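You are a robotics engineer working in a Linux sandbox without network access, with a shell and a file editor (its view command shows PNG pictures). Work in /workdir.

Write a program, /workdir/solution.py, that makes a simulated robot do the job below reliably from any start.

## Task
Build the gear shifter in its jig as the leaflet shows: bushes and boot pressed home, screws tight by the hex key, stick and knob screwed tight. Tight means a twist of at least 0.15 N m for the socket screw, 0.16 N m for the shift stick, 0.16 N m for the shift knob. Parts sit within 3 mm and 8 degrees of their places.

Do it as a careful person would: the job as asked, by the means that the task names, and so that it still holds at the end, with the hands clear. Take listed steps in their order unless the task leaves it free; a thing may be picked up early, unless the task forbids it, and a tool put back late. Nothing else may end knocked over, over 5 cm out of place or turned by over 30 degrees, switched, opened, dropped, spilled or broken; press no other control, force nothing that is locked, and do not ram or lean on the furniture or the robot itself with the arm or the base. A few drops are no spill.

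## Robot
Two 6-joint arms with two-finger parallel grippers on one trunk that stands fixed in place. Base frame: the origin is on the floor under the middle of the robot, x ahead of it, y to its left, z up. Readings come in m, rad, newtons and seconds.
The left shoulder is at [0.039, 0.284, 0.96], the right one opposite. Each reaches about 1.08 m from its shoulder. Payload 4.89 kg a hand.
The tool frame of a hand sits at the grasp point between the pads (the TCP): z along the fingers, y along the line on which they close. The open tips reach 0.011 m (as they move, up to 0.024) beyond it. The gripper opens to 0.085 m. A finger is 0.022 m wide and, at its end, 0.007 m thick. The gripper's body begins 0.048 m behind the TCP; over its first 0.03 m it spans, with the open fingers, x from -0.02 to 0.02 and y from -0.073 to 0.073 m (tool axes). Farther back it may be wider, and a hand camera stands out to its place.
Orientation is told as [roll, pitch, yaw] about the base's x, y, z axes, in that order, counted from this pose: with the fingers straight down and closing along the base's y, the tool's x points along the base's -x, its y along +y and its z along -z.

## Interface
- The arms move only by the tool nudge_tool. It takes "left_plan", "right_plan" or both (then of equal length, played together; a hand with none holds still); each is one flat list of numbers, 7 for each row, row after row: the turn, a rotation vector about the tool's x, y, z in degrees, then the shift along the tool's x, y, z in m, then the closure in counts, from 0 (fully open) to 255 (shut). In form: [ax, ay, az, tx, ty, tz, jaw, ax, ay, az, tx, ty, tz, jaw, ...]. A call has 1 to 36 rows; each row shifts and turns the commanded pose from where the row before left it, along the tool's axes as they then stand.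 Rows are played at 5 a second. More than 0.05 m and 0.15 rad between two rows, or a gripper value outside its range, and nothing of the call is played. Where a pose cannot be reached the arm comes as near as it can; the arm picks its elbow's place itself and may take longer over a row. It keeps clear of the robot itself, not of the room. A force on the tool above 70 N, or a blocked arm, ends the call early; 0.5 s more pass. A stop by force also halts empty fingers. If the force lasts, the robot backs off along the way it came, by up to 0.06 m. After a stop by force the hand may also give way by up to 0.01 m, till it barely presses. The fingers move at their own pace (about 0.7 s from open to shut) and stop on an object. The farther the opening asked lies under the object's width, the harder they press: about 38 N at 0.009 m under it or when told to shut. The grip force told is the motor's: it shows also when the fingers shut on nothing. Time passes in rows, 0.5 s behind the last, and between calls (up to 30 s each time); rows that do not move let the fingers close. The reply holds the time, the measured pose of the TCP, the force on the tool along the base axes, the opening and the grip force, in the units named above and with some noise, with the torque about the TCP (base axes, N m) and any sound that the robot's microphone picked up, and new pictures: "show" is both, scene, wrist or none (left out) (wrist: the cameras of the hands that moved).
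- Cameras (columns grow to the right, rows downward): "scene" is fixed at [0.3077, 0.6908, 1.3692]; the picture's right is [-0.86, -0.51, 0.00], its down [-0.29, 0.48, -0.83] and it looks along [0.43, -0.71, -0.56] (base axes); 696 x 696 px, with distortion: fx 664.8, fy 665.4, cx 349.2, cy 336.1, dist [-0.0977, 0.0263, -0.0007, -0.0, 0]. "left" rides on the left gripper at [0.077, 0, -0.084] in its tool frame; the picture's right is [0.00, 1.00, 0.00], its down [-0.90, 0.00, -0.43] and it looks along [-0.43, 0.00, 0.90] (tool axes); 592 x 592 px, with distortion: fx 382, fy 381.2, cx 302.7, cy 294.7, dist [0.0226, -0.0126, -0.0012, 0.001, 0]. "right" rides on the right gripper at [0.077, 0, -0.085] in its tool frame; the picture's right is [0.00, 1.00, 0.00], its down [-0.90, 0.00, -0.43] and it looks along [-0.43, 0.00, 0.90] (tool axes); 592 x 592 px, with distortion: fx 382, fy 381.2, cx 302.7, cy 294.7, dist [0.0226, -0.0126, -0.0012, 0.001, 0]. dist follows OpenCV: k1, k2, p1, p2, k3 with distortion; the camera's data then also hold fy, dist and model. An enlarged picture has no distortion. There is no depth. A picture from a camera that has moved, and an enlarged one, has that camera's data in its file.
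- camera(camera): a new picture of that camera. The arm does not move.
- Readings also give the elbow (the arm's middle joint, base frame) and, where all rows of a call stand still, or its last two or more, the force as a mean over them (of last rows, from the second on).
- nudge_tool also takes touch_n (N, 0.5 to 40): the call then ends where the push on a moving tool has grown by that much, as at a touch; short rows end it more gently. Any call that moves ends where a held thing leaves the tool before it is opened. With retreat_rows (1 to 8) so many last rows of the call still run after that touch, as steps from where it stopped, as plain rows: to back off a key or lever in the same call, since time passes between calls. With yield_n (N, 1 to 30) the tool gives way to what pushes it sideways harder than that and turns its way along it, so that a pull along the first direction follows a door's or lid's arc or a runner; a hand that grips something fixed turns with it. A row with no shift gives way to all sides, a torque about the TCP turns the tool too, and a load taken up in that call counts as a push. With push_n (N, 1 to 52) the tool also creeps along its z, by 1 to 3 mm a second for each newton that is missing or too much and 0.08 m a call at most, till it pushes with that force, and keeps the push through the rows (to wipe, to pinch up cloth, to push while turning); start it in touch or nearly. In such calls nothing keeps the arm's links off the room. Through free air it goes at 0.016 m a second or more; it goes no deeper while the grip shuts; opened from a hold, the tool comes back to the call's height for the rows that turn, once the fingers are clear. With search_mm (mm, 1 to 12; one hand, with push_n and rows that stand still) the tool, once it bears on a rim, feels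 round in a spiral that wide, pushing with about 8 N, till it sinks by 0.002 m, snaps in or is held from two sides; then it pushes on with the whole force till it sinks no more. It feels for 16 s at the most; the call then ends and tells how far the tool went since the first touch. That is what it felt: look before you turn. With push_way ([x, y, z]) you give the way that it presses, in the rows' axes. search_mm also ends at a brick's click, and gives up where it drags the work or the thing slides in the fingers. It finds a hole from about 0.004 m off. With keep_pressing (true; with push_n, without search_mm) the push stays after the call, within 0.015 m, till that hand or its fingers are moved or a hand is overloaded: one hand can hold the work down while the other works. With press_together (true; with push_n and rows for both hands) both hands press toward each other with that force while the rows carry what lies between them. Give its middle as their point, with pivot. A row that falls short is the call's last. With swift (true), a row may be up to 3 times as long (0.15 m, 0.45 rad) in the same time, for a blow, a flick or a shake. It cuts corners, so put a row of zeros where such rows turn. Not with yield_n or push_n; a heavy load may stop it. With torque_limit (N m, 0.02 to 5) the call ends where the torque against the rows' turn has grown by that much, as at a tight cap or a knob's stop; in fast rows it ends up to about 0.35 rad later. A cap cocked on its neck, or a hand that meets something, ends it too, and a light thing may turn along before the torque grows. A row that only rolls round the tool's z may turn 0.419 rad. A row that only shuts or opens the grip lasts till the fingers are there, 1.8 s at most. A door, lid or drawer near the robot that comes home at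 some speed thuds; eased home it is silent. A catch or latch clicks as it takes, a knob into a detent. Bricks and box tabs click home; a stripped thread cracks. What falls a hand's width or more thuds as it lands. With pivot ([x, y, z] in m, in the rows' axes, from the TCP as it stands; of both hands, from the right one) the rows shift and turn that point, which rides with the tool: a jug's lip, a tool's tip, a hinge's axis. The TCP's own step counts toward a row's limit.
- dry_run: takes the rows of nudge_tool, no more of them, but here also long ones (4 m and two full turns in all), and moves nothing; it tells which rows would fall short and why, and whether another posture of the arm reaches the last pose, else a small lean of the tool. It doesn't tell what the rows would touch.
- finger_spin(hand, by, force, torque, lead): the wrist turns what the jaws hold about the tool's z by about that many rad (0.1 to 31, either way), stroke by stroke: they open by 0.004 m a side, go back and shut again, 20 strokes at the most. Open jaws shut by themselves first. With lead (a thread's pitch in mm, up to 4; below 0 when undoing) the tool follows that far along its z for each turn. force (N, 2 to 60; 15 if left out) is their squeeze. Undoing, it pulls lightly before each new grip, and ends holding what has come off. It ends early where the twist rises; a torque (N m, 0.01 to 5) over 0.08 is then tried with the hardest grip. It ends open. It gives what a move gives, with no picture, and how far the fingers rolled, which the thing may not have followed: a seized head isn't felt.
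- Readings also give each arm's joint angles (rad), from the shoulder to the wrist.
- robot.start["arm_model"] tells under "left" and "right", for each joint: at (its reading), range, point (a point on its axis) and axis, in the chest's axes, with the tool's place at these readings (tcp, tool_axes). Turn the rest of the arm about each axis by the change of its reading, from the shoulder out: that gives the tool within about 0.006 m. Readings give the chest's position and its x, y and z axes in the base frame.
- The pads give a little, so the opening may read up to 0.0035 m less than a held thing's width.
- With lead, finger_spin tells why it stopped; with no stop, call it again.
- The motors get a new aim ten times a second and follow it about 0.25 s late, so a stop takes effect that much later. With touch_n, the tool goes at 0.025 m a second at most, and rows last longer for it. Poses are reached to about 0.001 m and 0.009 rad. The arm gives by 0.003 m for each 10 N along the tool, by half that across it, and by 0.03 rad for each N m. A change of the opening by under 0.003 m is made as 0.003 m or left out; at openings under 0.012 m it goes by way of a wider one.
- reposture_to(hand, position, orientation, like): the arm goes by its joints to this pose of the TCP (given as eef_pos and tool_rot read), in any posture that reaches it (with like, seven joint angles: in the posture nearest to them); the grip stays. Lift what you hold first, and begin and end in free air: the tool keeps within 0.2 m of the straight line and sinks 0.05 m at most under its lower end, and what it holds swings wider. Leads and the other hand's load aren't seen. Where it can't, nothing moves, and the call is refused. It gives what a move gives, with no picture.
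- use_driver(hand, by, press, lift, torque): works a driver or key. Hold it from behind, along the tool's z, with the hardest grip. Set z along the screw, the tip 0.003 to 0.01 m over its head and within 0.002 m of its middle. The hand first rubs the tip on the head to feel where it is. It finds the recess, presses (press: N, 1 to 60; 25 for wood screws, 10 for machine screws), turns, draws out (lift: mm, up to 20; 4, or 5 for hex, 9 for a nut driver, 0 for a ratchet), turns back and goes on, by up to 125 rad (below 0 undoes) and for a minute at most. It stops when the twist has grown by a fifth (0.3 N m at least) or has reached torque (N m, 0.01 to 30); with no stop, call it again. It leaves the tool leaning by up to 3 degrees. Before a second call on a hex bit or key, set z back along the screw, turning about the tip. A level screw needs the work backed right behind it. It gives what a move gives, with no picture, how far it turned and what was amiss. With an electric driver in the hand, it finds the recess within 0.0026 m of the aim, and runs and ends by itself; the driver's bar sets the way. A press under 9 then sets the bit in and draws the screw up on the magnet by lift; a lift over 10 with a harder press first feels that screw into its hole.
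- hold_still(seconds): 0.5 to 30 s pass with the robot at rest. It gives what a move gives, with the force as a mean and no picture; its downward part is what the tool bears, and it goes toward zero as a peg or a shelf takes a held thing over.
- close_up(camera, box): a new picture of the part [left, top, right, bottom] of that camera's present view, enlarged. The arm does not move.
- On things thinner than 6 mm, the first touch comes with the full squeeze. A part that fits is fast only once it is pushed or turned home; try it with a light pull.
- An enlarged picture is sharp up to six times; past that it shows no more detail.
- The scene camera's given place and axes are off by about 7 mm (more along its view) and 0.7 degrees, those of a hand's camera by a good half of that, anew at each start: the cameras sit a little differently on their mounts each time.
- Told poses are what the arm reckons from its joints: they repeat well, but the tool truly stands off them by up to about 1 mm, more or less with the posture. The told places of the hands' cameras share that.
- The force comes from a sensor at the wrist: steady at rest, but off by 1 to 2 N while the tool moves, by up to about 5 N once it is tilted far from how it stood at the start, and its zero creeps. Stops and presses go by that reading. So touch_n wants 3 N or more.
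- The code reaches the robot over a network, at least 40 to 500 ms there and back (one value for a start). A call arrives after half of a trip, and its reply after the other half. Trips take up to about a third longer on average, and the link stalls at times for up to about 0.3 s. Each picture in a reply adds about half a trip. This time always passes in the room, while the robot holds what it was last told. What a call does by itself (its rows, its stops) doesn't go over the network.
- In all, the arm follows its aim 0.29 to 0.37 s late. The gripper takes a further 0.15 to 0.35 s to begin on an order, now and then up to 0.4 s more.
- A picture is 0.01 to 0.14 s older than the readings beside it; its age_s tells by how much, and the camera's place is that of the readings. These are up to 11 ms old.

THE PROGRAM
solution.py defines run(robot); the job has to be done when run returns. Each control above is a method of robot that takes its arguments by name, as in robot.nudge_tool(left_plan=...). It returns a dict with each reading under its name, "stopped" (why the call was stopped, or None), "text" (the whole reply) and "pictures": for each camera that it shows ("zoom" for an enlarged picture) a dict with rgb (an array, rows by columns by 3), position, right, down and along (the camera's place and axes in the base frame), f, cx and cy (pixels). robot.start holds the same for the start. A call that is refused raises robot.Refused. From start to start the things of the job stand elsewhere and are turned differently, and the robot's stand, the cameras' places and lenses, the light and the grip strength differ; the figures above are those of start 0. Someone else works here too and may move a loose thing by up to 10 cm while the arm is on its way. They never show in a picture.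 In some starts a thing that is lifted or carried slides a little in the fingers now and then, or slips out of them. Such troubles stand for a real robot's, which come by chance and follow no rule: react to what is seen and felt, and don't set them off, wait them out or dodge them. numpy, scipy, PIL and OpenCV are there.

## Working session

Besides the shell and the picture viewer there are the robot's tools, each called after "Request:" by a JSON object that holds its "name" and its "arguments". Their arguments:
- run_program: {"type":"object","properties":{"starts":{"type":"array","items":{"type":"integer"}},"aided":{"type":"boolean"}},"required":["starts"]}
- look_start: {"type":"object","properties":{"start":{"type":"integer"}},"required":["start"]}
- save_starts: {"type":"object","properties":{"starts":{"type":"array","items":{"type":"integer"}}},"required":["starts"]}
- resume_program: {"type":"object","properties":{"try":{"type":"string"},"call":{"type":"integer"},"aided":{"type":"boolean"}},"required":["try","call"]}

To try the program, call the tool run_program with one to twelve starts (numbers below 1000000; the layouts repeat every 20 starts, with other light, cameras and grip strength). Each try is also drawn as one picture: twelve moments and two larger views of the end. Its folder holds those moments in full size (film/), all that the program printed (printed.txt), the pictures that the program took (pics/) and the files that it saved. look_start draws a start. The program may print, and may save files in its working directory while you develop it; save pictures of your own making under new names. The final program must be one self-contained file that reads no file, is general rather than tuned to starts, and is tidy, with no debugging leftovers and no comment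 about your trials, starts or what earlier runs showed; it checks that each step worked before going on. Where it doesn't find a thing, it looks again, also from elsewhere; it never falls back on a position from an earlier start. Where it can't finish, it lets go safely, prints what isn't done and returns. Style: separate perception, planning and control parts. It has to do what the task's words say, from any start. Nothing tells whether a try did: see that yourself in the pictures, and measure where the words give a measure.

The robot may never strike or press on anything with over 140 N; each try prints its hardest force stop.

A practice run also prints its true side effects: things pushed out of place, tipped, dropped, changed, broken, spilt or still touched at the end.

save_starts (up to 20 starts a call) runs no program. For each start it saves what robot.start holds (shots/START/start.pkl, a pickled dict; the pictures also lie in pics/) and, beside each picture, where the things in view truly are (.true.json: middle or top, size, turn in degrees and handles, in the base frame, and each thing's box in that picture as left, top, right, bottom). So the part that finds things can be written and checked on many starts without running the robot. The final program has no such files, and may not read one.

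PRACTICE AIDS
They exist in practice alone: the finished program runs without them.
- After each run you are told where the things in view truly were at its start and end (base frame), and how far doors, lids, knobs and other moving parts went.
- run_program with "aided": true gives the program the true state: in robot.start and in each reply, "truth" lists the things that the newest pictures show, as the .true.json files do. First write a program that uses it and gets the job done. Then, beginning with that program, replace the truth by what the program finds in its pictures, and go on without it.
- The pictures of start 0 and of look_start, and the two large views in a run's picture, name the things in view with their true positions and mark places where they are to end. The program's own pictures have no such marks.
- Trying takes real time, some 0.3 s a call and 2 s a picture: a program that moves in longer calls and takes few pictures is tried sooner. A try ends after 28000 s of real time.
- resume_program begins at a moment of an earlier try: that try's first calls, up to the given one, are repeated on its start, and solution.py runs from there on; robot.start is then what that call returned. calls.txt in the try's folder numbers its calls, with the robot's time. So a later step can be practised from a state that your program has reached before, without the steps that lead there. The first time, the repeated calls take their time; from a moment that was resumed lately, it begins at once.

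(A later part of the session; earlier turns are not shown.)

```bash
cd /workdir && cat src/50_control.py
```

```text
# ======================================================================================
# Control
# ======================================================================================

JAW_OPENINGS = np.array([0, 8.3, 18.4, 35.2, 52.5, 68.5, 85.1]) * MM
JAW_COUNTS = (255, 230, 200, 150, 100, 50, 0)
SQUEEZE = 12 * MM
GIVE_PER_NEWTON = 0.4 * MM
GIVE_PER_TORQUE = 0.03
TURN_STEP = 7.5 * DEG
STRAIN_STEP = 4 * DEG
EASY_TWIST = 0.08
PARKING = {"left": (0.42, 0.46, 1.08), "right": (0.42, -0.46, 1.08)}


class Lost(Trouble):
    """A thing is not where it was thought to be."""

    def __init__(self, thing, how):
        super().__init__(f"the {thing.kind} {how}")
        self.thing = thing


def capped(vector, length):
    return vector * min(1.0, length / max(np.linalg.norm(vector), 1e-12))


def arc(pose, point, angle):
    """The rows' poses for a clockwise turn about the vertical through a point."""
    count = int(np.ceil(abs(angle) / TURN_STEP - 1e-6))
    return [turned_about(pose, point, -UP * part) for part in np.linspace(0, angle, count + 1)[1:]]


def rows_to(start, end):
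    """The rows that lead from one pose to the next: one, unless the step is too long for that."""
    step = inverse(start) @ end
    angle, shift = turn_vector(step[:3, :3]), step[:3, 3]
    count = int(max(np.linalg.norm(angle) / 0.145, np.linalg.norm(shift) / 0.048)) + 1
    return [[*(angle / count / DEG), *(shift / count @ turn(angle * done / count))] for done in range(count)]


class Zero:
    """What a wrist's sensor reads in free air. That creeps, and changes with the way the tool points."""

    def __init__(self):
        self.samples = [(None, -UP, np.zeros(6))] * 2

    def note(self, load, axis, wrench):
        self.samples.append((load, axis, wrench))

    def at(self, axis):
        loads, axes, wrenches = map(np.array, zip(*self.samples))
        alike = loads[1:] == loads[:-1]
        steps, changes = np.diff(axes, axis=0)[alike], np.diff(wrenches, axis=0)[alike]
        slopes = np.linalg.solve(steps.T @ steps + 0.01 * np.eye(3), steps.T @ changes)
        return (wrenches + (axis - axes) @ slopes)[-1 - alike[-1]:].mean(0)


class Arm:
    """One arm with its gripper and camera. Poses are in the frame in which its camera's place is told."""

    def __init__(self, robot, side, bench):
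        self.robot, self.side, self.bench, self.partner = robot, side, bench, None
        self.shift, self.twist, self.optics = np.zeros(3), np.eye(3), Optics()
        self.lead = np.eye(4)    # from the measured pose to the commanded one
        self.zero = Zero()
        self.snaps = 0           # how many snaps were heard while it worked
        self.asked, self.load, self.grip, self.hold = FULL_OPENING, None, None, None
        self.note(robot.start)
        self.lens = {key: robot.start["pictures"][side][key] for key in ("f", "cx", "cy")}
        self.picture_size = len(robot.start["pictures"][side]["rgb"])
        self.view_of(robot.start["pictures"][side])

    # ---- What it knows

    def note(self, reply):
        self.told = tool_pose(reply[self.side + "_eef_pos"], reply[self.side + "_tool_rot"])
        force = reply.get(self.side + "_mean force", reply[self.side + "_contact_force"])
        self.wrench = np.append(force, reply[self.side + "_wrist_torque"])
        self.force, self.torque = np.split(self.wrench - self.zero.at(self.told[:3, 2]), 2)
        self.opening, self.stopped = float(reply[self.side + "_opening"]), reply.get("stopped")
        self.snaps += "heard: snap" in (reply.get("text") or "")
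        self.carry_load()

    def note_lead(self, aim, pushed):
        """Rows count from the commanded pose, off which friction and loads keep the tool."""
        if pushed:
            aim = shifted(aim, (self.pose[2, 3] - aim[2, 3] - GIVE_PER_NEWTON * self.force[2]) * UP)
        lead = np.eye(4) if self.stopped else inverse(self.pose) @ aim
        farthest = 0.7 * MM + GIVE_PER_NEWTON * max(np.linalg.norm(self.force) - 1.5, 0)
        widest = 0.006 + GIVE_PER_TORQUE * np.linalg.norm(self.torque)
        self.lead = make_pose(capped(0.8 * lead[:3, 3], farthest), turn(capped(0.8 * turn_vector(lead[:3, :3]), widest)))

    def note_zero(self):
        """To be called where the hand rests in free air."""
        self.zero.note(self.load, self.told[:3, 2], self.wrench)

    def carry_load(self):
        if self.load is not None:
            self.load.pose = self.pose @ self.hold

    def check_load(self):
        if self.load is not None and self.opening < (self.grip.width - self.grip.give) * MM:
            thing, self.load = self.load, None
            raise Lost(thing, "slipped out of the fingers")

    @property
    def pose(self):
        return make_pose(self.told[:3, 3] + self.shift, self.twist @ self.told[:3, :3])

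    @property
    def aim(self):
        return self.pose @ self.lead

    def holding(self, pose):
        """The tool's pose that has the held thing at this pose."""
        return pose @ inverse(self.hold)

    def skin(self):
        """Points all over the hand and what it holds."""
        skin = gripper_skin(round(max(self.opening, self.asked) / MM))
        return skin if self.load is None else np.vstack([skin, apply(self.hold, self.load.shape.corners)])

    def twist_about(self, point):
        """The torque with which the hand turns something clockwise about the vertical through a point."""
        return (self.torque + np.cross(self.pose[:3, 3] - point, self.force))[2]

    # ---- Its camera

    def view_of(self, picture):
        view = View(picture, self.optics, self.opening)
        self.shift, self.twist = view.tool[:3, 3] - self.told[:3, 3], view.tool[:3, :3] @ self.told[:3, :3].T
        self.carry_load()
        return view

    def look(self):
        return self.view_of(self.robot.camera(camera=self.side)["pictures"][self.side])

    def close_up(self, points):
        """An enlarged picture that takes in these points."""
        local = apply(inverse(self.pose @ CAMERA_MOUNT @ self.optics.correction), points)
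        pixels = self.lens["f"] * local[:, :2] / np.maximum(local[:, 2:], 0.01) + (self.lens["cx"], self.lens["cy"])
        low, high = (np.clip(bound, 0, self.picture_size) for bound in (pixels.min(0), pixels.max(0)))
        size = int(np.clip((high - low).max(), 100, self.picture_size))
        left, top = np.clip((low + high - size) / 2, 0, self.picture_size - size).astype(int).tolist()
        reply = self.robot.close_up(camera=self.side, box=[left, top, left + size, top + size])
        return self.view_of(reply["pictures"]["zoom"])

    # ---- Its moves

    def send(self, rows, **options):
        jaw = round(np.interp(self.asked, JAW_OPENINGS, JAW_COUNTS))
        plan = [float(number) for row in rows for number in (*row, jaw)]
        try:
            self.note(self.robot.nudge_tool(**{self.side + "_plan": plan}, **options))
        except self.robot.Refused as refusal:
            raise Trouble(f"a move of the {self.side} arm was refused: {refusal}") from refusal

    def play(self, poses, rest=0, **options):
        """Moves through the poses, then stands for so many rows. Tells whether nothing stopped it."""
        rows, aim = [], self.aim
        for pose in poses:
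            rows += rows_to(aim, pose)
            aim = pose
        rows += [np.zeros(6)] * max(rest, not rows)
        if "push_n" in options:
            reading = options["push_n"] + self.zero.at(self.told[:3, 2])[2]
            options.update(push_n=float(np.clip(reading, 1, 52)), push_way=(-self.pose[2, :3]).tolist())
        for first in range(0, len(rows), 36):
            self.send(rows[first:first + 36], **options)
            if self.stopped:
                break
        self.note_lead(aim, "push_n" in options)
        self.check_load()
        return not self.stopped

    def slide(self, pose, step=0.01, **options):
        """Goes straight to a pose."""
        return self.play(leg(self.side, self.pose, pose, step, 0.1), **options)

    def rise(self, height, step=8 * MM):
        self.persevere(lambda goal: self.slide(goal, step), shifted(self.pose, height * UP))

    def feel_to(self, pose, step=3 * MM, force=8):
        """Goes gently towards a pose. Tells whether it touched something on the way."""
        return not self.slide(pose, step, touch_n=float(force))

    def push(self, force, rows=8):
        self.play([], rest=rows, push_n=force)

    def steer(self, point):
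        """Brings the foot of the held thing right over a point; friction in the joints leaves it beside it."""
        for _ in range(3):
            miss = (point - self.load.pose[:3, 3]) * (1, 1, 0)
            if np.linalg.norm(miss) < 0.5 * MM:
                break
            self.play([shifted(self.aim, 0.8 * miss)], rest=1)

    def swing(self, point, angle, **options):
        """Turns clockwise about the vertical through a point. Tells whether nothing stopped it."""
        return self.play(arc(self.pose, point, angle), **options)

    def wind(self, point, angle, push, torque):
        """Turns a thing clockwise about the vertical through a point: briskly while that is easy, else in
        small steps until the twist has reached the torque. Returns the angle turned and the highest twist.
        """
        first, turned, highest, twists = yaw_of(self.pose), 0.0, 0.0, [0.0] * 3
        for _ in range(int(angle / STRAIN_STEP) + 5):
            if len(twists) > 2 and max(twists[-2:]) < EASY_TWIST:
                self.swing(point, angle - turned, push_n=push, torque_limit=0.15)
                twists = []
            else:
                self.play(arc(self.aim, point, STRAIN_STEP), rest=3)
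            twists.append(self.twist_about(point))
            highest = max(highest, sum(twists[-2:]) / 2)
            turned = (first - yaw_of(self.pose) + 10 * DEG) % (2 * np.pi) - 10 * DEG
            room = angle - turned + (-STRAIN_STEP if twists[-1] < EASY_TWIST else STRAIN_STEP)
            if highest >= torque or room < 0 or len(twists) > 12:
                break
        return turned, highest

    def unwind(self, point):
        """Turns back until the twist is off."""
        for _ in range(4):
            twist = self.twist_about(point)
            if abs(twist) < 0.04:
                break
            self.play(arc(self.aim, point, -0.1 * twist - np.sign(twist) * DEG), rest=2)

    def draw_out(self, point, depth):
        """Lifts a key out of its socket at a point; one that sticks would lift the work with it, so it is eased.

        Returns the twist that is still read when it is free, which tells by how much the last readings were off.
        """
        clear = self.pose[2, 3] + depth
        for wiggle in np.array([-2, 4, -6, 8, -4]) * DEG:
            self.unwind(point)
            if not self.feel_to(shifted(self.aim, (clear - self.aim[2, 3]) * UP), 1.2 * MM, 5 + max(self.force[2], 0)):
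                error = self.twist_about(point)
                self.note_zero()
                return error
            self.play(arc(shifted(self.pose, -1.5 * MM * UP), point, wiggle), rest=2)
        raise Trouble("the key sticks in a screw")

    def persevere(self, move, goal):
        """Does a free move. It stops where something that lay between the fingers leaves them; then it goes on."""
        for _ in range(3):
            if move(goal):
                return
            if "left the tool" not in self.stopped:
                break
            self.play([], rest=3)
        raise Trouble(f"the {self.side} arm was stopped on its way")

    def go_over(self, pose, rest=0):
        def move(goal):
            step = 0.04 if self.load is None else 0.03
            return self.play(plan_route(self.side, self.pose, goal, self.skin(), self.bench.obstacles(self.load), step), rest)

        self.persevere(move, pose)
        if rest >= 2:
            self.note_zero()

    def travel(self, pose, rest=2):
        """Goes to a pose over the things on the bench, with the other arm out of the way."""
        self.partner.park()
        self.go_over(pose, rest)

    @property
    def parked(self):
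        return np.linalg.norm(self.pose[:3, 3] - PARKING[self.side]) < 0.02

    def park(self):
        if not self.parked:
            self.go_over(tool_pose(PARKING[self.side], (0, 0, 0)))

    # ---- Its fingers

    def move_jaws(self, opening):
        self.asked = float(np.clip(opening, 0, FULL_OPENING))
        self.play([], rest=2)

    def pinch(self, grip):
        """Shuts the fingers. Tells whether they met something of the grip's width."""
        self.move_jaws(grip.width * MM - SQUEEZE)
        return -grip.give < self.opening / MM - grip.width < 2

    def seize(self, thing, grip):
        """Takes hold of a thing. Tells whether the fingers met it as they should."""
        if not self.pinch(grip):
            return False
        self.load, self.grip, self.hold = thing, grip, centred(grip, inverse(self.pose) @ thing.pose)
        self.carry_load()
        return True

    def release(self, gap=4 * MM):
        self.load = None
        self.move_jaws(self.opening + 2 * gap)
```

```bash
cd /workdir && cat src/40_planning.py
```

```text
# ======================================================================================
# Planning
# ======================================================================================

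SHOULDERS = {"left": np.array([0.06, 0.42, 0.96]), "right": np.array([0.06, -0.42, 0.96])}
LONGEST_STRETCH = 0.803
WRIST_TURN_LIMIT = 2.92
WRIST_RADIUS = 0.065
MARGINS = np.array([1.0, 2.5, 4.5, 7.0, 10.0]) * MM
TIGHTNESS_COSTS = np.array([np.inf, 4.0, 1.6, 0.6, 0.2, 0.0])
LOOK_RISE = 60 * MM
RELAY_RISE = 15 * MM
KEY_HOVER = 26 * MM
KEY_STROKES = (180, 120, 60)
KEY_SKEWS = (0, -12, 12, -23, 23)
HAND_STROKES = (180, 150, 120, 90, 60)
TOP_HEAVY = ("pin", "screw", "lever", "key")
SQUAT = ("cup", "cap", "boot")
RIGHTING_TILT = 35    # in degrees; from here a squat thing falls back on its foot


class Posture(NamedTuple):
    """How an arm stands for tool poses."""
    stretch: np.ndarray      # from the shoulder to the forearm's end
    wrist_turn: np.ndarray   # the last joint's angle
    heading: np.ndarray      # the direction of the arm, seen from above
    wrist: np.ndarray        # points on the axis of the joint at the forearm's end


def posture(side, poses):
    along = poses[..., :3, 2]
    wrist = poses[..., :3, 3] - 0.242 * along - SHOULDERS[side]
    swing = np.arcsin(np.minimum(0.134 / np.hypot(wrist[..., 0], wrist[..., 1]), 1))
    heading = np.arctan2(wrist[..., 1], wrist[..., 0]) + (swing if side == "left" else -swing)
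    across = np.stack([-np.sin(heading), np.cos(heading), 0 * heading], -1)
    outward = unit(np.cross(along, across))
    span = wrist - 0.1 * outward
    sideways = (span * across).sum(-1, keepdims=True) * across
    joint = np.stack([SHOULDERS[side] + span - share * sideways for share in (-0.2, 0.2, 0.6, 1.1)], -2)
    wrist_turn = np.arctan2((outward * poses[..., :3, 1]).sum(-1), -(outward * poses[..., :3, 0]).sum(-1))
    return Posture(np.linalg.norm(span - sideways, axis=-1), wrist_turn, heading, joint)


def posture_cost(side, poses, rise=0.0):
    """How awkward tool poses are, also when raised by so much; infinite where the arm can't take them."""
    raised = poses.copy()
    raised[..., 2, 3] += rise
    stretch, wrist_turn, _, _ = posture(side, poses)
    stretch = np.maximum(stretch, posture(side, raised).stretch)
    lean = np.arccos(np.clip(-poses[..., 2, 2], -1, 1))
    cost = (np.maximum(stretch - 0.76, 0) / 0.04) ** 2 + 0.12 * wrist_turn ** 2 + (lean / (35 * DEG)) ** 2
    possible = (stretch < LONGEST_STRETCH) & (np.abs(wrist_turn) < WRIST_TURN_LIMIT) & (lean < 68 * DEG)
    return np.where(possible, cost, np.inf)


class Relief:
    """The heights of the things on the bench round a place, as a grid."""

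    def __init__(self, things, centre, half=0.3, cell=1.25 * MM):
        self.things = things
        self.corner, self.cell = np.asarray(centre)[:2] - half, cell
        self.heights = np.full((int(2 * half / cell),) * 2, BENCH_HEIGHT, np.float32)
        self.grown = {}
        for thing in things:
            for solid in thing.shape.solids:
                self.add(thing.pose, solid)

    def add(self, pose, solid):
        cells = (apply(pose, solid.corners)[:, :2] - self.corner) / self.cell
        low = np.clip(np.floor(cells.min(0)), 0, len(self.heights)).astype(int)
        high = np.clip(np.ceil(cells.max(0)) + 1, 0, len(self.heights)).astype(int)
        x, y = np.meshgrid(*(self.corner[i] + self.cell * np.arange(low[i], high[i]) for i in (0, 1)), indexing="ij")
        top, bottom = np.full(x.shape, np.inf), np.full(x.shape, -np.inf)
        for plane in solid.planes @ inverse(pose) if x.size else ():
            level = -(plane[0] * x + plane[1] * y + plane[3]) / (plane[2] if abs(plane[2]) > 1e-6 else 1e-6)
            if plane[2] > -1e-6:
                top = np.minimum(top, level)
            else:
                bottom = np.maximum(bottom, level)
        window = self.heights[low[0]:high[0], low[1]:high[1]]
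        window[:] = np.maximum(window, np.where(top >= bottom, top, 0))

    def gaps(self, points, margin):
        """How far points are above whatever lies within the margin of them; a margin below 0 shrinks the things."""
        if margin not in self.grown:
            sign = np.float32(np.sign(margin))
            self.grown[margin] = sign * widened(sign * self.heights, max(1, round(abs(margin) / self.cell)))
        cells = np.clip(((points[..., :2] - self.corner) / self.cell + 0.5).astype(int), 0, len(self.heights) - 1)
        return points[..., 2] - self.grown[margin][cells[..., 0], cells[..., 1]]

    def met_by(self, view, pixel, height):
        """Where the ray through a pixel first comes down to this height over the relief."""
        points = np.array([view.on_plane(pixel, BENCH_HEIGHT + height + z) for z in np.arange(0.1, -MM, -2 * MM)])
        return points[(self.gaps(points, self.cell) < height + 1.5 * MM).argmax()]

    def whole(self):
        """A coarse relief of the whole bench."""
        return Relief(self.things, (0.8, 0), 0.75, 8 * MM)

    def clears(self, poses, skin, margin):
        """For each of these poses, whether the skin's points keep the margin."""
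        return (self.gaps(skin @ poses[:, :3, :3].transpose(0, 2, 1) + poses[:, None, :3, 3], margin) > margin).all(1)

    def clears_wrist(self, side, poses):
        return (self.whole.gaps(posture(side, poses).wrist, 0.8 * WRIST_RADIUS) > WRIST_RADIUS).all(1)

    def tightness(self, side, poses, skin):
        """A cost for how little room the hand has in each of these poses; infinite where it would touch."""
        points = skin @ poses[:, :3, :3].transpose(0, 2, 1) + poses[:, None, :3, 3]
        near_tips, kept = skin[:, 2] > -20 * MM, np.zeros(len(poses), int)
        for level, margin in enumerate(MARGINS):
            free = kept == level
            kept[free] += (self.gaps(points[free], margin) > np.where(near_tips, 0.6 * MM, margin)).all(1)
        return np.where(self.clears_wrist(side, poses), TIGHTNESS_COSTS[kept], np.inf)

    def costs(self, side, poses, skin, rise=0.0):
        """How awkward and how tight tool poses are."""
        costs = posture_cost(side, poses, rise)
        possible = np.isfinite(costs)
        costs[possible] += self.tightness(side, poses[possible], skin)
        return costs


class Grip(NamedTuple):
    """Where a thing is held, in mm along its axis."""
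    width: float
    band: tuple          # the stretch of its side that the pads may hold
    lowest: tuple        # choices for how far down the fingertips come, the best first
    round: bool = True   # else the fingers have to close along the thing's y axis
    give: float = 4.5    # how far under the width the opening may read
    by_ends: bool = False    # the fingers close along the axis, which serves to take a lying thing out of a corner

    def skin(self, gap):
        """The room that the gripper needs from open to shut."""
        shut = gripper_skin(round(self.width) - 2)
        return np.vstack([gripper_skin(min(round(self.width + 2 * gap), 85)), shut[shut[:, 2] > 0]])


KEY_GRIP = Grip(18, (125, 139), (109,), False)
GRIPS = {
    "pin": [Grip(8, (2, 44), (31.5, 27, 20, 8, -6))], "bush": [Grip(26, (11, 20), (12.5, 9))],
    "cup": [Grip(36, (0, 15), (6.2,))], "lever": [Grip(14, (44, 88), (58, 70, 46))],
    "cap": [Grip(36, (0, 14), (2, 4.5, 7))], "ring": [Grip(34, (0, 5.5), (-2, 1))],
    "collar": [Grip(56, (0, 30), (12, 17, 22), False)],
    "plate": [Grip(56, (0, 7.5), (1.2,), False), Grip(30, (8, 13), (8.8,))],
    "screw": [Grip(13, (45, 52.5), (42, 44.5)), Grip(7.8, (2, 44), (16, 6, -4))],
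    "boot": [Grip(42, (0, 9), (1.5,), give=10.7)],
    "stick": [Grip(18, (29, 72), (40, 52))], "knob": [Grip(48, (16, 28), (8,))],
    "key": [KEY_GRIP, Grip(6.3, (40, 115), (55, 70))],
}
for stubby in ("pin", "bush", "cup", "cap", "screw"):
    GRIPS[stubby].append(Grip(SHAPES[stubby].height / MM, (0, SHAPES[stubby].height / MM), (), by_ends=True))
TWIRL_GRIPS = {"screw": Grip(13, (45, 52.5), (46, 47.5, 49)), "stick": GRIPS["stick"][0], "knob": GRIPS["knob"][0]}


@functools.lru_cache(maxsize=None)
def grasps(shape, grip, any_way=False):
    """Ways to hold a thing, as (cost, the tool's pose in the thing's axes). The fingers close along its y axis or by its ends."""
    found, tip = [], fingertip(grip.width * MM) / MM
    if grip.by_ends:
        return [(abs(x) / 8 + 3 / beyond, make_pose(np.array([x, tip - beyond, grip.width / 2]) * MM, turn([90 * DEG, 0, 0])))
                for x in (-9, -5, 0, 5, 9) for beyond in (2.5, 6) if any_way]
    palm = grip.skin(2)[grip.skin(2)[:, 2] < (tip - 42) * MM]
    pad = np.array([(x, 0, tip - back) for x in np.arange(-11, 11.5) for back in np.arange(38)])
    for pitch in range(-180, 180, 6) if any_way else range(-60, 61, 6):
        axes = tool_pose((0, 0, 0), (0, pitch * DEG, 0))[:3, :3]
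        spots = pad @ axes.T
        levels = [lowest - spots[:, 2].min() for lowest in grip.lowest]
        if abs(pitch) > 90:
            levels = [shape.height / MM - short - spots[:, 2].max() for short in (2, 5)] + levels * (abs(pitch) <= 132)
        for rank, z in enumerate(levels):
            held = spots[(spots[:, 2] + z > grip.band[0]) & (spots[:, 2] + z < grip.band[1])]
            if len(held) < 15:
                continue
            tipward = np.sign(axes[0, 2])
            offsets = {held[:, 0].mean()}
            if any_way and abs(pitch) > 20:
                offsets |= {tipward * ((spots[:, 0] * tipward).max() - beyond) for beyond in (2.5, 5, 9)}
            for x in offsets:
                touching = np.count_nonzero(np.abs(held[:, 0] - x) < 3) / 6
                grasp = make_pose(np.array([-x, 0, z]) * MM, axes)
                if touching > 2 and not shape.holds(apply(grasp, palm), 2 * MM):
                    found.append((0.25 * rank + 4 / touching, grasp))
    return found


def likenesses(grip, pose):
    """The poses in which a thing offers this grip as it does in this pose, turned about its own axis."""
    angles = np.arange(0, 2 * np.pi, 10 * DEG) + np.arctan2(pose[2, 1], pose[2, 0]) * (tilt_of(pose) > 10 * DEG)
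    return np.array([pose @ upright((0, 0, 0), angle) for angle in (angles if grip.round else (0, np.pi))])


class Transfer(NamedTuple):
    """A way to move a thing: the hand, the grip, the tool's pose at the pick, and the fingers' gap in mm."""
    cost: float
    side: str
    grip: Grip
    pick: np.ndarray
    gap: float


def lift_for(thing):
    """How far a thing has to rise straight up to come free."""
    return 20 * MM if thing.carrier is None else 36 * MM


def plan_transfer(thing, goals, rise, others, sides=tuple(SHOULDERS)):
    """The best way to bring a thing to one of the goal poses in one grasp, or None.

    rise is how far above the goal it has to come in.
    """
    at_start, at_goal, best = Relief(others, thing.middle), Relief(others, goals[0][:3, 3]), None
    for (rank, grip), side, gap in itertools.product(enumerate(GRIPS[thing.kind]), sides, (6, 3.5)):
        starts, skin = likenesses(grip, thing.pose), grip.skin(gap)
        keyed = grip.round and thing.shape.period and len(goals) < len(starts)
        for cost, grasp in grasps(thing.shape, grip, thing.fallen):
            cost += 2 * rank + 0.8 * (gap < 6)
            picks = starts @ grasp
            places = goals[None] @ (inverse(thing.pose) @ picks)[:, None] if keyed else (goals @ grasp)[None]
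            pick_costs = posture_cost(side, picks, lift_for(thing)) + np.where(np.abs(picks[:, 2, 1]) < 0.25, 0, np.inf)
            place_costs = posture_cost(side, places, rise)
            if cost + (pick_costs + place_costs.min(1)).min() >= (best.cost if best else np.inf):
                continue
            for costs, poses, relief in ((pick_costs, picks, at_start), (place_costs, places, at_goal)):
                possible = np.isfinite(costs)
                costs[possible] += relief.tightness(side, poses[possible], skin)
            totals = cost + pick_costs + place_costs.min(1)
            if totals.min() < (best.cost if best else np.inf):
                best = Transfer(totals.min(), side, grip, picks[totals.argmin()], gap)
    return best


def turned_goals(goal, step):
    """The goal turned about its own axis, in steps of this angle."""
    return np.array([goal @ upright((0, 0, 0), angle) for angle in np.arange(0, 2 * np.pi - DEG, step)])


def free_spots(others):
    """The roomiest place on the bench before each arm."""
    relief = Relief(others, (0.8, 0), 0.6, 5 * MM)
    room = cv2.distanceTransform((relief.heights <= BENCH_HEIGHT + MM).astype(np.uint8), cv2.DIST_L2, 3) * relief.cell
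    x, y = (relief.corner[:, None, None] + relief.cell * np.indices(room.shape))
    worth = np.minimum(room, 0.12) - 0.15 * np.hypot(x - 0.76, np.abs(y) - 0.25) - ((x < 0.72) | (np.abs(y) > 0.46))
    cells = [np.where(y * side > 0, worth, -np.inf).argmax() for side in (-1, 1)]
    return [np.array([x.flat[cell], y.flat[cell], BENCH_HEIGHT]) for cell in cells]


def bench_poses(thing, spot, tilt):
    """Poses in which a thing can be set down at a spot at this tilt in degrees; if it lies, its top is towards the robot."""
    if not tilt:
        return turned_goals(upright(spot), 10 * DEG)
    rolls = turned_goals(thing.shape.resting(turn([tilt * DEG, 0, 0])), np.pi if thing.kind == "key" else 15 * DEG)
    return np.vstack([upright(spot, yaw * DEG) @ rolls for yaw in ((0, 90, 180) if tilt == RIGHTING_TILT else (-120, -90, -60))])


def plan_relay(thing, others):
    """Poses on a free spot in which a thing can be set down, to be taken from there in a better way; or None."""
    tilts = [0]
    if thing.fallen:
        tilts = [0] * (thing.kind not in TOP_HEAVY) + [RIGHTING_TILT] * (thing.kind in SQUAT) + [thing.shape.lying_tilt]
    spots = free_spots(others)
    if 180 in thing.shape.tilts and all(np.linalg.norm(spot - thing.middle) > 0.05 for spot in spots):
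        tilts.append(180)
    for tilt in (tilt for tilt in tilts if tilt is not None):
        choices = [bench_poses(thing, spot, tilt) for spot in spots]
        plans = [(plan_transfer(thing, goals, RELAY_RISE, others), goals) for goals in choices]
        if any(plan for plan, _ in plans):
            return min(plans, key=lambda entry: entry[0].cost if entry[0] else np.inf)[1]
    return None


def plan_set_down(side, thing, hold, grip, others):
    """The poses on a free spot that suit a held thing best."""
    def cost(goals):
        return Relief(others, goals[0][:3, 3]).costs(side, goals @ inverse(hold), grip.skin(3.5), RELAY_RISE).min()

    tilts = {0, thing.shape.lying_tilt or 0}
    return min((bench_poses(thing, spot, tilt) for tilt in tilts for spot in free_spots(others)), key=cost)


def between(side, start, end, shares):
    """Poses on the way between two, turned so that the last joint stays within its range."""
    angles = []
    for pose in (start, end):
        roll, pitch, yaw = tool_angles(pose)
        _, wrist_turn, heading, _ = posture(side, pose)
        guess = heading - wrist_turn
        angles.append(np.array([roll, pitch, guess + wrap(yaw - guess)]))
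    return [tool_pose(start[:3, 3] + share * (end[:3, 3] - start[:3, 3]), angles[0] + share * (angles[1] - angles[0]))
            for share in shares]


def leg(side, start, end, step, turn_step):
    """The rows' poses for a move that starts and ends gently."""
    half = between(side, start, end, (0.5,))[0]
    angle = sum(np.linalg.norm(turn_vector(pose[:3, :3].T @ half[:3, :3])) for pose in (start, end))
    count = max(np.linalg.norm(end[:3, 3] - start[:3, 3]) / step, angle / turn_step)
    if count < 0.02:
        return []
    paces = np.ones(int(np.ceil(count)) + 1)
    paces[[0, -1]] = 0.5
    return between(side, start, end, np.cumsum(paces) / paces.sum())


def within_reach(side, pose):
    """The pose, drawn in towards the shoulder as far as the arm needs it."""
    for _ in range(4):
        stretch, _, heading, _ = posture(side, pose)
        excess = max(stretch - LONGEST_STRETCH - 4 * MM, 0)
        pose = shifted(pose, -excess * np.array([np.cos(heading), np.sin(heading), 0]))
    return pose


def plan_route(side, start, end, skin, others, step=0.04):
    """Poses that lead straight up, across above everything, and straight down to the end."""
    relief = Relief(others, (0.8, 0), 0.75, 4 * MM)
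    for margin in (16 * MM, 8 * MM, 4 * MM):
        for extra in np.arange(0, 0.3, 0.015):
            height = max(start[2, 3], end[2, 3]) + extra
            up, over = (shifted(pose, (height - pose[2, 3]) * UP) for pose in (start, end))
            legs = (start, up), (up, over), (over, end)
            probes = np.array([within_reach(side, pose) for ends in legs for pose in leg(side, *ends, 0.012, 0.06)] + [end])
            astray = probes[[min(np.abs(pose - shifted(base, (pose[2, 3] - base[2, 3]) * UP))[:3].max()
                                 for base in (start, end)) > 1.5 * MM for pose in probes]]
            if relief.clears(astray, skin, margin).all() and relief.clears_wrist(side, astray).all():
                return [within_reach(side, pose) for ends in legs for pose in leg(side, *ends, step, 0.13)]
    raise Trouble("there is no free way for the arm")


def sidestep(pose, skin, others):
    """The nearest pose at this height from which the way straight up is free."""
    poses = np.array([pose] + [shifted(pose, way) for radius in (4, 8, 12, 16, 20) for way in ring_points(radius * MM, 0, 16)])
    relief = Relief(others, pose[:3, 3])
    for margin in (4 * MM, 2.5 * MM, 1 * MM):
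        free = relief.clears(poses, skin, margin)
        if free.any():
            return poses[free.argmax()]
    return pose


def viewpoints(side, point, distance, others, count, slant=0.0):
    """Tool poses, as unlike each other as may be, from which the hand's camera sees a point.

    slant is the least angle between the line of sight and the vertical.
    """
    sight = np.array([-np.sin(16 * DEG), 0, np.cos(16 * DEG)])
    heading = posture(side, tool_pose(point, (0, 0, 0))).heading
    poses = np.array([tool_pose((0, 0, 0), (0, pitch * DEG, heading + yaw * DEG))
                      for pitch in range(-36, 37, 12) for yaw in range(-150, 151, 25)])
    poses[:, :3, 3] = point - poses[:, :3, :3] @ (CAMERA_MOUNT[:3, 3] + distance * sight)
    relief, costs = Relief(others, point, 0.5, 4 * MM), posture_cost(side, poses)
    free = relief.clears(poses, gripper_skin(85), 16 * MM) & relief.clears_wrist(side, poses)
    free &= np.isfinite(costs) & (-poses[:, 2, :3] @ sight <= np.cos(slant))
    for thing in others:
        if not thing.shape.holds(apply(inverse(thing.pose), [point]), 1 * MM):
            costs += 20 * screened((poses @ CAMERA_MOUNT)[:, :3, 3], point, thing.pose, thing.shape.solids, 0)
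    poses, costs = poses[free], costs[free]
    chosen = [costs.argmin()] if len(poses) else []
    while 0 < len(chosen) < min(count, len(poses)):
        sights = poses[:, :3, :3] @ CAMERA_MOUNT[:3, 2]
        unlike = np.min([np.linalg.norm(sights - sights[i], axis=1)
                         + 0.3 * np.linalg.norm(poses[:, :3, 1] - poses[i, :3, 1], axis=1) for i in chosen], axis=0)
        chosen.append((unlike - 0.05 * costs).argmax())
    return sorted(poses[chosen], key=lambda pose: posture(side, pose).wrist_turn)


class Stroke(NamedTuple):
    """A clockwise turn about a vertical axis: the tool's pose at its start, and its angle."""
    cost: float
    start: np.ndarray
    angle: float


def plan_stroke(side, tool, point, skin, relief, angles):
    """The best stroke for a tool that stands to the vertical through the point as it does in this pose.

    Far from the shoulder the tool has to lean, and only part of the full circle is within reach.
    """
    poses = np.array([turned_about(tool, point, -UP * angle) for angle in np.arange(0, 360, 10) * DEG])
    costs, best = relief.costs(side, poses, skin, KEY_HOVER), Stroke(np.inf, tool, 0.0)
    for angle in angles:
        worst = np.max([np.roll(costs, -i) for i in range(angle // 10 + 1)], axis=0) + 400 / angle
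        if worst.min() < best.cost:
            best = Stroke(worst.min(), poses[worst.argmin()], angle * DEG)
    return best


def key_turns(pose, half_turn_cost=0.0):
    """The poses into which the key may be turned in its hole, and their costs."""
    angles, costs = zip(*((skew + 180 * half, abs(skew) / 8 + half * half_turn_cost) for half in (0, 1) for skew in KEY_SKEWS))
    return np.array([pose @ upright((0, 0, 0), angle * DEG) for angle in angles]), np.array(costs)


def plan_key_grasp(key, screws, others, sides=tuple(SHOULDERS)):
    """The way to hold the key that suits the holder and all the screws best, or None.

    The camera has to be on the side from which it sees the key's tip past the handle. The fingers
    may come askew, as they turn the key in its hole when they shut.
    """
    best, grip = None, KEY_GRIP
    at_key, at_screws = Relief(others, key.middle), Relief(others, screws[0].middle)
    heads, (starts, skews) = [screw.top for screw in screws], key_turns(key.pose)
    for side, (cost, grasp) in itertools.product(sides, grasps(key.shape, grip)):
        costs = at_key.costs(side, starts @ grasp, grip.skin(12), lift_for(key)) + skews
        if grasp[2, 0] < -np.sin(10 * DEG) and np.isfinite(costs.min()):
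            strokes = [plan_stroke(side, upright(head) @ grasp, head, grip.skin(0), at_screws, KEY_STROKES) for head in heads]
            cost += costs.min() + np.mean([stroke.cost for stroke in strokes])
            if cost < (best.cost if best else np.inf):
                best = Transfer(cost, side, grip, starts[costs.argmin()] @ grasp, 12)
    return best


class Twirl(NamedTuple):
    """A way to turn a thing by hand: the hand, the grip, the fingers' gap in mm, and the stroke."""
    cost: float
    side: str
    grip: Grip
    gap: float
    stroke: Stroke


def plan_twirl(thing, sinking, others):
    """The best way to turn a thing down its thread, with room for the hand when it has sunk by so much; or None."""
    grip, relief, pose = TWIRL_GRIPS[thing.kind], Relief(others, thing.middle), shifted(thing.pose, -sinking * UP)
    plans = []
    for side, gap, (cost, grasp) in itertools.product(SHOULDERS, (5, 3.5), grasps(thing.shape, grip)):
        if grasp[2, 0] < 0.01 or thing.kind == "screw":
            stroke = plan_stroke(side, pose @ grasp, thing.middle, grip.skin(gap), relief, HAND_STROKES)
            stroke = stroke._replace(start=shifted(stroke.start, sinking * UP))
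            plans.append(Twirl(stroke.cost + cost + 0.8 * (gap < 5), side, grip, gap, stroke))
    best = min(plans, key=lambda plan: plan.cost)
    return best if np.isfinite(best.cost) else None


def room_to_turn(side, tool, point, skin, others, widest=90 * DEG):
    """How far a tool can go on clockwise about the vertical through a point."""
    angles = np.arange(0, widest + DEG, 10 * DEG)
    costs = Relief(others, point).costs(side, np.array([turned_about(tool, point, -UP * a) for a in angles[1:]]), skin)
    return angles[np.isinf(np.append(costs, np.inf)).argmax()]


def press_poses(point, opening):
    """Tool poses that have the lowest edges of the fingertips on a point."""
    poses = np.array([tool_pose((0, 0, 0), (0, pitch * DEG, yaw * DEG))
                      for pitch in range(-42, 43, 6) for yaw in range(0, 360, 15)])
    edges = np.outer(np.sign(-poses[:, 2, 0].round(6)), (PAD_HALF_WIDTH, 0, 0)) + fingertip(opening) * UP
    poses[:, :3, 3] = point - np.einsum("nij,nj->ni", poses[:, :3, :3], edges)
    return poses


def plan_press(side, point, opening, others):
    """The best tool pose in which to press on a point, or None."""
    poses = press_poses(point, opening)
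    costs = Relief(others, point).costs(side, poses, gripper_skin(round(opening / MM)), 30 * MM)
    return poses[costs.argmin()] if np.isfinite(costs.min()) else None


class Shove(NamedTuple):
    """A way to push a thing along with the shut fingertips: the hand, its pose behind the thing, and the shift."""
    cost: float
    side: str
    start: np.ndarray
    way: np.ndarray


def plan_shove(thing, others):
    """The best way to push a hemmed-in thing into the open, or None."""
    relief, with_it = Relief(others, thing.middle, 0.45), Relief([thing, *others], thing.middle)
    body, skin, best = apply(thing.pose, thing.shape.body), gripper_skin(0), None
    for angle in np.arctan2(thing.pose[1, 2], thing.pose[0, 2]) + np.arange(0, 360, 22.5) * DEG:
        way = upright((0, 0, 0), angle)[:3, 0]
        along = (body - thing.middle) @ way
        rear = body[along < along.min() + 5 * MM]
        spot = thing.middle + way * (along.min() - 14 * MM)
        poses = press_poses(np.array([*spot[:2], max(rear[:, 2].min() + 2 * MM, rear[:, 2].mean() - 6 * MM)]), 0.0)
        for side in SHOULDERS:
            costs = with_it.costs(side, poses, skin, 30 * MM)
            starts, costs = poses[costs.argsort()[:30]], np.sort(costs)[:30]
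            for length in np.arange(10, 160, 10) * MM:
                there, pushed = relief.costs(side, make_pose(length * way) @ starts, skin, 30 * MM), body + (length - 5 * MM) * way
                costs = np.maximum(costs, there)
                if np.isinf(costs.min()) or relief.gaps(pushed, -2 * MM).min() < min(relief.gaps(body, -2 * MM).min(), 0) - 2 * MM:
                    break
                cramped = sum(relief.gaps(pushed, room * MM).min() < -2 * MM for room in (8, 16, 24, 32))
                totals = 0.3 * costs + there + 3 * cramped + 25 * length
                if length > 25 * MM and totals.min() < (best.cost if best else np.inf):
                    best = Shove(totals.min(), side, starts[totals.argmin()], length * way)
    return best


def centred(grip, hold):
    """A thing's pose in the tool frame once the pads have drawn it to their middle and squared it."""
    axis = np.array([0, np.sign(hold[1, 2]), 0]) if grip.by_ends else unit(hold[:3, 2] * (1, 0, 1))
    side = unit(np.cross(axis, hold[:3, 0])) if grip.round else np.array([0, np.sign(hold[1, 1]), 0])
    middle = np.mean(grip.band) * MM * UP
    axes = np.column_stack([np.cross(side, axis), side, axis])
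    return make_pose(apply(hold, middle) * (1, 0, 1) - axes @ middle, axes)
```

```bash
cd /workdir && cat lg.sh && cat dev.py && ls runs | grep 023 && ls runs/023_start49 && grep -n "plan_twirl\|Twirl" runs/023_start49/log.txt | head
```

```text
#!/bin/sh
# lg.sh run [from-pattern] : compact log
awk -v p="$2" 'p==""||$0~p{f=1} f' runs/$1/log.txt | sed -e 's/joints allow a turn about the tool.s z of: \[[^]]*\]//' -e 's/the force on the tool changed by as much as was asked.*/TOUCH/' -e 's/ (right hand)//;s/ (left hand)//' -e 's/  */ /g' -e 's/\[ /[/g' -e "s/'push_way': \[[^]]*\]/way/" | cut -c1-${W:-230}
"""dev harness: logs calls and fits"""
import resource, sys, time, pickle, os, traceback
import numpy as np, cv2
from PIL import Image
import core as C
from dv import draw, fmt
np.set_printoptions(precision=2,suppress=True,linewidth=200)
CAP=[3400]
class Cap(Exception): pass
class Rec:
    def __init__(s,robot,n0=0): s.r=robot; s.start=robot.start; s.Refused=robot.Refused; s.n=n0; s.t=0; s.truth=None; s.last=None
    def __getattr__(s,name):
        def f(**kw):
            if s.t>CAP[0]: raise Cap()
            r=getattr(s.r,name)(**kw); s.n+=1; s.last=r
            s.t=r.get('time_s',s.t)
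            if r.get('truth'): s.truth=r['truth']
            side='left' if ('left_plan' in kw or kw.get('hand')=='left') else 'right'
            if name in('camera','close_up'): print('  #%d %s %s'%(s.n,name,kw.get('camera')))
            else:
                plan=kw.get(side+'_plan'); o={k:v for k,v in kw.items() if not k.endswith('_plan')}
                d=''
                if plan is not None:
                    p=np.reshape(plan,(-1,7)); d='%dr j%d'%(len(p),p[-1,6])
                txt=r.get('text','')
                extra=' | '.join(l for l in txt.split('\n') if not any(l.startswith(k) for k in('left_','right_','time_s','chest','left joints','right joints')) and l.strip())
                print('  #%d t%.1f %s %s %s -> %s %s F%s T%s o%.1f g%.0f %s'%(s.n,s.t,side[0].upper(),d or name,o or '',(np.array(r[side+'_eef_pos'])*1000).round(1),np.degrees(r[side+'_tool_rot']).round(1),np.round(r[side+'_contact_force'],1),np.round(r[side+'_wrist_torque'],2),r[side+'_opening']*1000,r[side+'_grip_force'],extra[:400]))
            return r
        return f
REC=[None]
def start(robot,overlays=True,n0=0):
    sys.stdout=open('log.txt','w',buffering=1)
    r=Rec(robot,n0); REC[0]=r
    orig=C.refine
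    def refine(views,thing,*a,**k):
        before=thing.pose
        s=orig(views,thing,*a,**k)
        print('    fit %s %.2f %s moved %s'%(thing.kind,s,fmt(thing.pose),((C.apply(thing.pose,thing.shape.middle)-C.apply(before,thing.shape.middle))*1000).round(2)))
        if overlays:
            os.makedirs('ov',exist_ok=True)
            others=k.get('others',a[1] if len(a)>1 else ())
            v=views[-1]
            if not hasattr(v,'img'): v.img=v.rgb.copy(); v.n=r.n; v.k=len(os.listdir('ov'))
            draw(v,[thing],others,img=v.img,col=(255,0,255) if thing.kind=='jig' else (0,255,0))
            Image.fromarray(v.img).save('ov/%04d_%03d.jpg'%(v.n,v.k),quality=92)
        return s
    C.refine=refine
    for name in ('plan_transfer','plan_key_grasp'):
        def wrapped(thing,*a,_f=getattr(C,name),**k):
            p=_f(thing,*a,**k)
            print('    plan',thing.kind,p and '%s %.1f w%.0f gap%.1f %s'%(p.side,p.cost,p.grip.width,p.gap,np.degrees(C.tool_angles(p.pick)).round()))
            return p
        setattr(C,name,wrapped)
    def spy(owner,name,tell):
        f=getattr(owner,name)
        def g(*a,**k):
            out=f(*a,**k); print('  >',name,tell(out,*a,**k)); return out
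        setattr(owner,name,g)
    spy(C,'fit_height',lambda o,v,t,*a:'%s %.1f score %.2f'%(t.kind,o[0]*1000,o[1]))
    spy(C,'fit_resting',lambda o,v,t,*a:'%s %.2f mid %s tilt %.0f'%(t.kind,o,(t.middle*1000).round(1),C.tilt_of(t.pose)/C.DEG))
    tell=lambda o:['%.2f %s %.0f'%(s,(t.middle*1000).round(),C.tilt_of(t.pose)/C.DEG) for s,t in o[:4]]
    spy(C,'detect',lambda o,v,k,kn:'%s False %s'%(k,tell(o)))
    f=C.detect_fallen
    def fallen(v,m,k,kn,_f=f):
        o=_f(v,m,k,kn); print('  > detect %s True %s'%(k,tell(o))); return o
    C.detect_fallen=fallen
    spy(C,'plan_shove',lambda o,t,*a:o and '%s %s %s from %s'%(t.kind,o.side,(o.way*1000).round(),(o.start[:3,3]*1000).round()))
    spy(C.Builder,'dip_key',lambda o,s,arm,t,y,aside,d:'%s depth %.1f lean %.1f tips at %.1f'%('gauge' if aside else 'set',o*1000,np.degrees(C.tool_angles(arm.pose)[1]),1000*C.apply(C.inverse(arm.hold),arm.grip.skin(0))[:,2].min()))
    spy(C.Builder,'lower',lambda o,s,arm,g:'%s %.1f'%(arm.load.kind,o*1000))
    spy(C.Builder,'work_in',lambda o,s,arm,g:'%s %.1f'%(arm.load.kind,o*1000))
    spy(C.Builder,'press',lambda o,s,t,f:'%s %.1f snaps %d'%(t.kind,o*1000,s.snaps()))
    spy(C.Thread,'run_down',lambda o,s,t,seat,a:'%s turned %.0f left %.1f'%(t.kind,a/C.DEG,s.left(t,seat)*1000))
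    spy(C.Arm,'wind',lambda o,s,*a:'turned %.0f twist %.2f zero %s'%(o[0]/C.DEG,o[1],s.zero.at(s.told[:3,2]).round(2)))
    spy(C,'plan_twirl',lambda o,*a:o and '%s c%.1f gap%.1f %.0f %s'%(o.side,o.cost,o.gap,o.stroke.angle/C.DEG,np.degrees(C.tool_angles(o.stroke.start)).round()))
    persist=C.Builder.persist
    def logged(job,task):
        def once():
            try: return task()
            except C.Trouble:
                print(''.join(traceback.format_exc().splitlines(True)[-7:])); raise
        persist(job,once)
        save(job,'s%02d'%(25-len(job.undone)),what=job.undone[0])
    C.Builder.persist=logged
    return r
def save(job,name,**extra):
    robot=job.arms['left'].robot
    for a in job.arms.values(): a.robot=None
    shifts,job.eyes.shifts=job.eyes.shifts,None; first=job.eyes.first_views
    if not os.path.exists('first.pkl'): pickle.dump(first,open('first.pkl','wb'))
    job.eyes.first_views=[]
    pickle.dump((job,robot.n,extra),open(name+'.pkl','wb'))
    job.eyes.shifts=shifts; job.eyes.first_views=first
    for a in job.arms.values(): a.robot=robot
    print('== saved',name,extra,'at call',robot.n,'t %.0f cpu %.0f rss %d clock %s'%(robot.t,time.process_time(),resource.getrusage(0).ru_maxrss//1024,time.strftime('%H:%M')))
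def load(path,robot):
    job,n,extra=pickle.load(open(path,'rb'))
    robot.n=n
    for a in job.arms.values():
        a.__dict__.setdefault('zero',C.Zero()); a.__dict__.setdefault('snaps',0)
        if not hasattr(a,'optics'): a.optics=C.Optics(); a.optics.correction=a.correction
        a.robot=robot; a.note(robot.start)
        if a.grip: a.grip=C.Grip(*a.grip)
    for t in job.bench.obstacles(): t.shape=C.SHAPES[t.kind]
    job.eyes.shifts=C.itertools.cycle(C.OVERVIEW_SHIFTS[1:]+C.OVERVIEW_SHIFTS[:1])
    if not job.eyes.first_views:
        job.eyes.first_views=pickle.load(open(os.path.dirname(path)+'/first.pkl','rb'))
        for v,(side,*_) in zip(job.eyes.first_views,C.SURVEY_PLACES): v.optics=job.arms[side].optics
    job.__dict__.setdefault('undone',['x']); job.bench.__dict__.setdefault('missing',[]); job.eyes.__dict__.setdefault('overviews',1)
    return job
023_start40
023_start43
023_start45
023_start47
023_start48
023_start49
023_start51
023_start53
023_start56
023_start57
023_start59
calls.txt
film
film.png
first.pkl
log.txt
ov
pics
printed.txt
s01.pkl
s02.pkl
s03.pkl
s04.pkl
s05.pkl
s06.pkl
s07.pkl
s08.pkl
s09.pkl
s10.pkl
s11.pkl
s12.pkl
s13.pkl
solution.py
342:  > plan_twirl left c6.4 gap5.0 90 [  0. -18. -20.]
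465:  > plan_twirl right c7.5 gap5.0 90 [  0.   6. -20.]
501:  > plan_twirl right c7.5 gap5.0 90 [ -0.   6. -20.]
541:  > plan_twirl right c7.5 gap5.0 90 [ -0.   6. -20.]
581:  > plan_twirl right c7.5 gap5.0 90 [ -0.   6. -20.]
639:  > plan_twirl right c7.5 gap5.0 90 [ -0.   6. -21.]
```

```bash
cd /workdir && cat src/10_geometry.py && grep -n "def gripper_skin" -B14 -A32 src/20_shapes.py && grep -n '"screw"' src/20_shapes.py
```

```text
"""Builds the gear shifter in its jig, step by step as the leaflet shows.

The file has five parts: geometry, the shapes of the things, perception, planning, control,
and at the end the job that ties them together. Lengths are in m, except in the tables of
shapes, which are in mm. A pose is a 4 x 4 matrix; a thing's origin is the middle of its foot.
"""
import copy
import functools
import itertools
from typing import NamedTuple

import cv2
import numpy as np
from scipy.optimize import least_squares
from scipy.spatial import ConvexHull
from scipy.spatial.transform import Rotation

cv2.setNumThreads(1)

# ======================================================================================
# Geometry
# ======================================================================================

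MM = 0.001
DEG = np.pi / 180
UP = np.array([0.0, 0.0, 1.0])
FINGERS_DOWN = np.diag([-1.0, 1.0, -1.0])


class Trouble(Exception):
    """A step that could not be done."""


def make_pose(place=(0, 0, 0), axes=None):
    pose = np.eye(4)
    pose[:3, 3] = place
    if axes is not None:
        pose[:3, :3] = axes
    return pose


def turn(vector):
    return Rotation.from_rotvec(vector).as_matrix()


def turn_vector(axes):
    return Rotation.from_matrix(axes).as_rotvec()


def upright(place, yaw=0.0):
    c, s = np.cos(yaw), np.sin(yaw)
    return make_pose(place, [[c, -s, 0], [s, c, 0], [0, 0, 1]])


def inverse(pose):
    return make_pose(-pose[:3, :3].T @ pose[:3, 3], pose[:3, :3].T)


def apply(pose, points):
    return np.asarray(points) @ pose[:3, :3].T + pose[:3, 3]


def shifted(pose, shift):
    return make_pose(pose[:3, 3] + shift, pose[:3, :3])


def turned_about(pose, point, vector):
    axes = turn(vector)
    return make_pose(point + axes @ (pose[:3, 3] - point), axes @ pose[:3, :3])


def unit(vector):
    return vector / np.maximum(np.linalg.norm(vector, axis=-1, keepdims=True), 1e-12)


def wrap(angle, period=2 * np.pi):
    return (angle + period / 2) % period - period / 2


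def yaw_of(pose):
    return np.arctan2(pose[1, 0], pose[0, 0])


def tilt_of(pose):
    return np.arccos(np.clip(pose[2, 2], -1, 1))


def tool_pose(place, angles):
    """The pose for a TCP place and the robot's roll, pitch and yaw."""
    return make_pose(place, Rotation.from_euler("xyz", angles).as_matrix() @ FINGERS_DOWN)


def tool_angles(pose):
    return Rotation.from_matrix(pose[:3, :3] @ FINGERS_DOWN).as_euler("xyz")


360-             prism(20, (7, -86), (inner + 2, tip - 44), (20, -90), (inner + 18, tip - 50))]
361-    body = [prism(17, (-42, -90), (-20, -49), (42, -90), (20, -49)),
362-            box_corners((-36, 36), (-36, 36), (-200, -96)), box_corners((-58, 58), (-58, 58), (-290, -195)),
363-            box_corners((-56, -30), (-18, 18), (-128, -82)), box_corners((62, 100), (-16, 16), (-122, -82))]
364-    return [block * (1, side, 1) for block in fingers + links for side in (-1, 1)] + body
365-
366-
367-@functools.lru_cache(maxsize=64)
368-def gripper_solids(opening_mm):
369-    """The parts of the gripper that its own camera may have in view."""
370-    return [Solid(block) for block in gripper_blocks(opening_mm)[:11]]
371-
372-
373-@functools.lru_cache(maxsize=64)
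374:def gripper_skin(opening_mm):
375-    """Points all over the gripper, the closer together the nearer they are to the tips."""
376-    points = []
377-    for number, block in enumerate(gripper_blocks(opening_mm)):
378-        spacing = 5 if number < 4 else 10 if block[:, 2].max() > -90 else 30
379-        grid = block.reshape(2, 2, 2, 3)
380-        skin = np.ones((1, 1, 1), bool)
381-        for axis in range(3):
382-            count = int(np.linalg.norm(np.diff(grid, axis=axis), axis=-1).max() / spacing) + 2
383-            share = np.linspace(0, 1, count).reshape([-1 if a == axis else 1 for a in range(4)])
384-            grid = np.take(grid, [0], axis) * (1 - share) + np.take(grid, [1], axis) * share
385-            skin = skin & (share[..., 0] > 0) & (share[..., 0] < 1)
386-        points.append(grid[~skin])
387-    return np.vstack(points) * MM
388-
389-
215:    ("screw", (-52.5, 0, -30)), ("screw", (-17.5, 0, -30)), ("screw", (17.5, 0, -30)), ("screw", (52.5, 0, -30)),
218:HOLDER_BORES = {"pin": 4.3, "screw": 4.3, "key": 3.9}
274:    "screw": Shape("black", tilts=(86,)).lathe((3, 0), (3.9, 1), (3.9, 45), (6.5, 45), (6.5, 52.4), (5.9, 53)),
```

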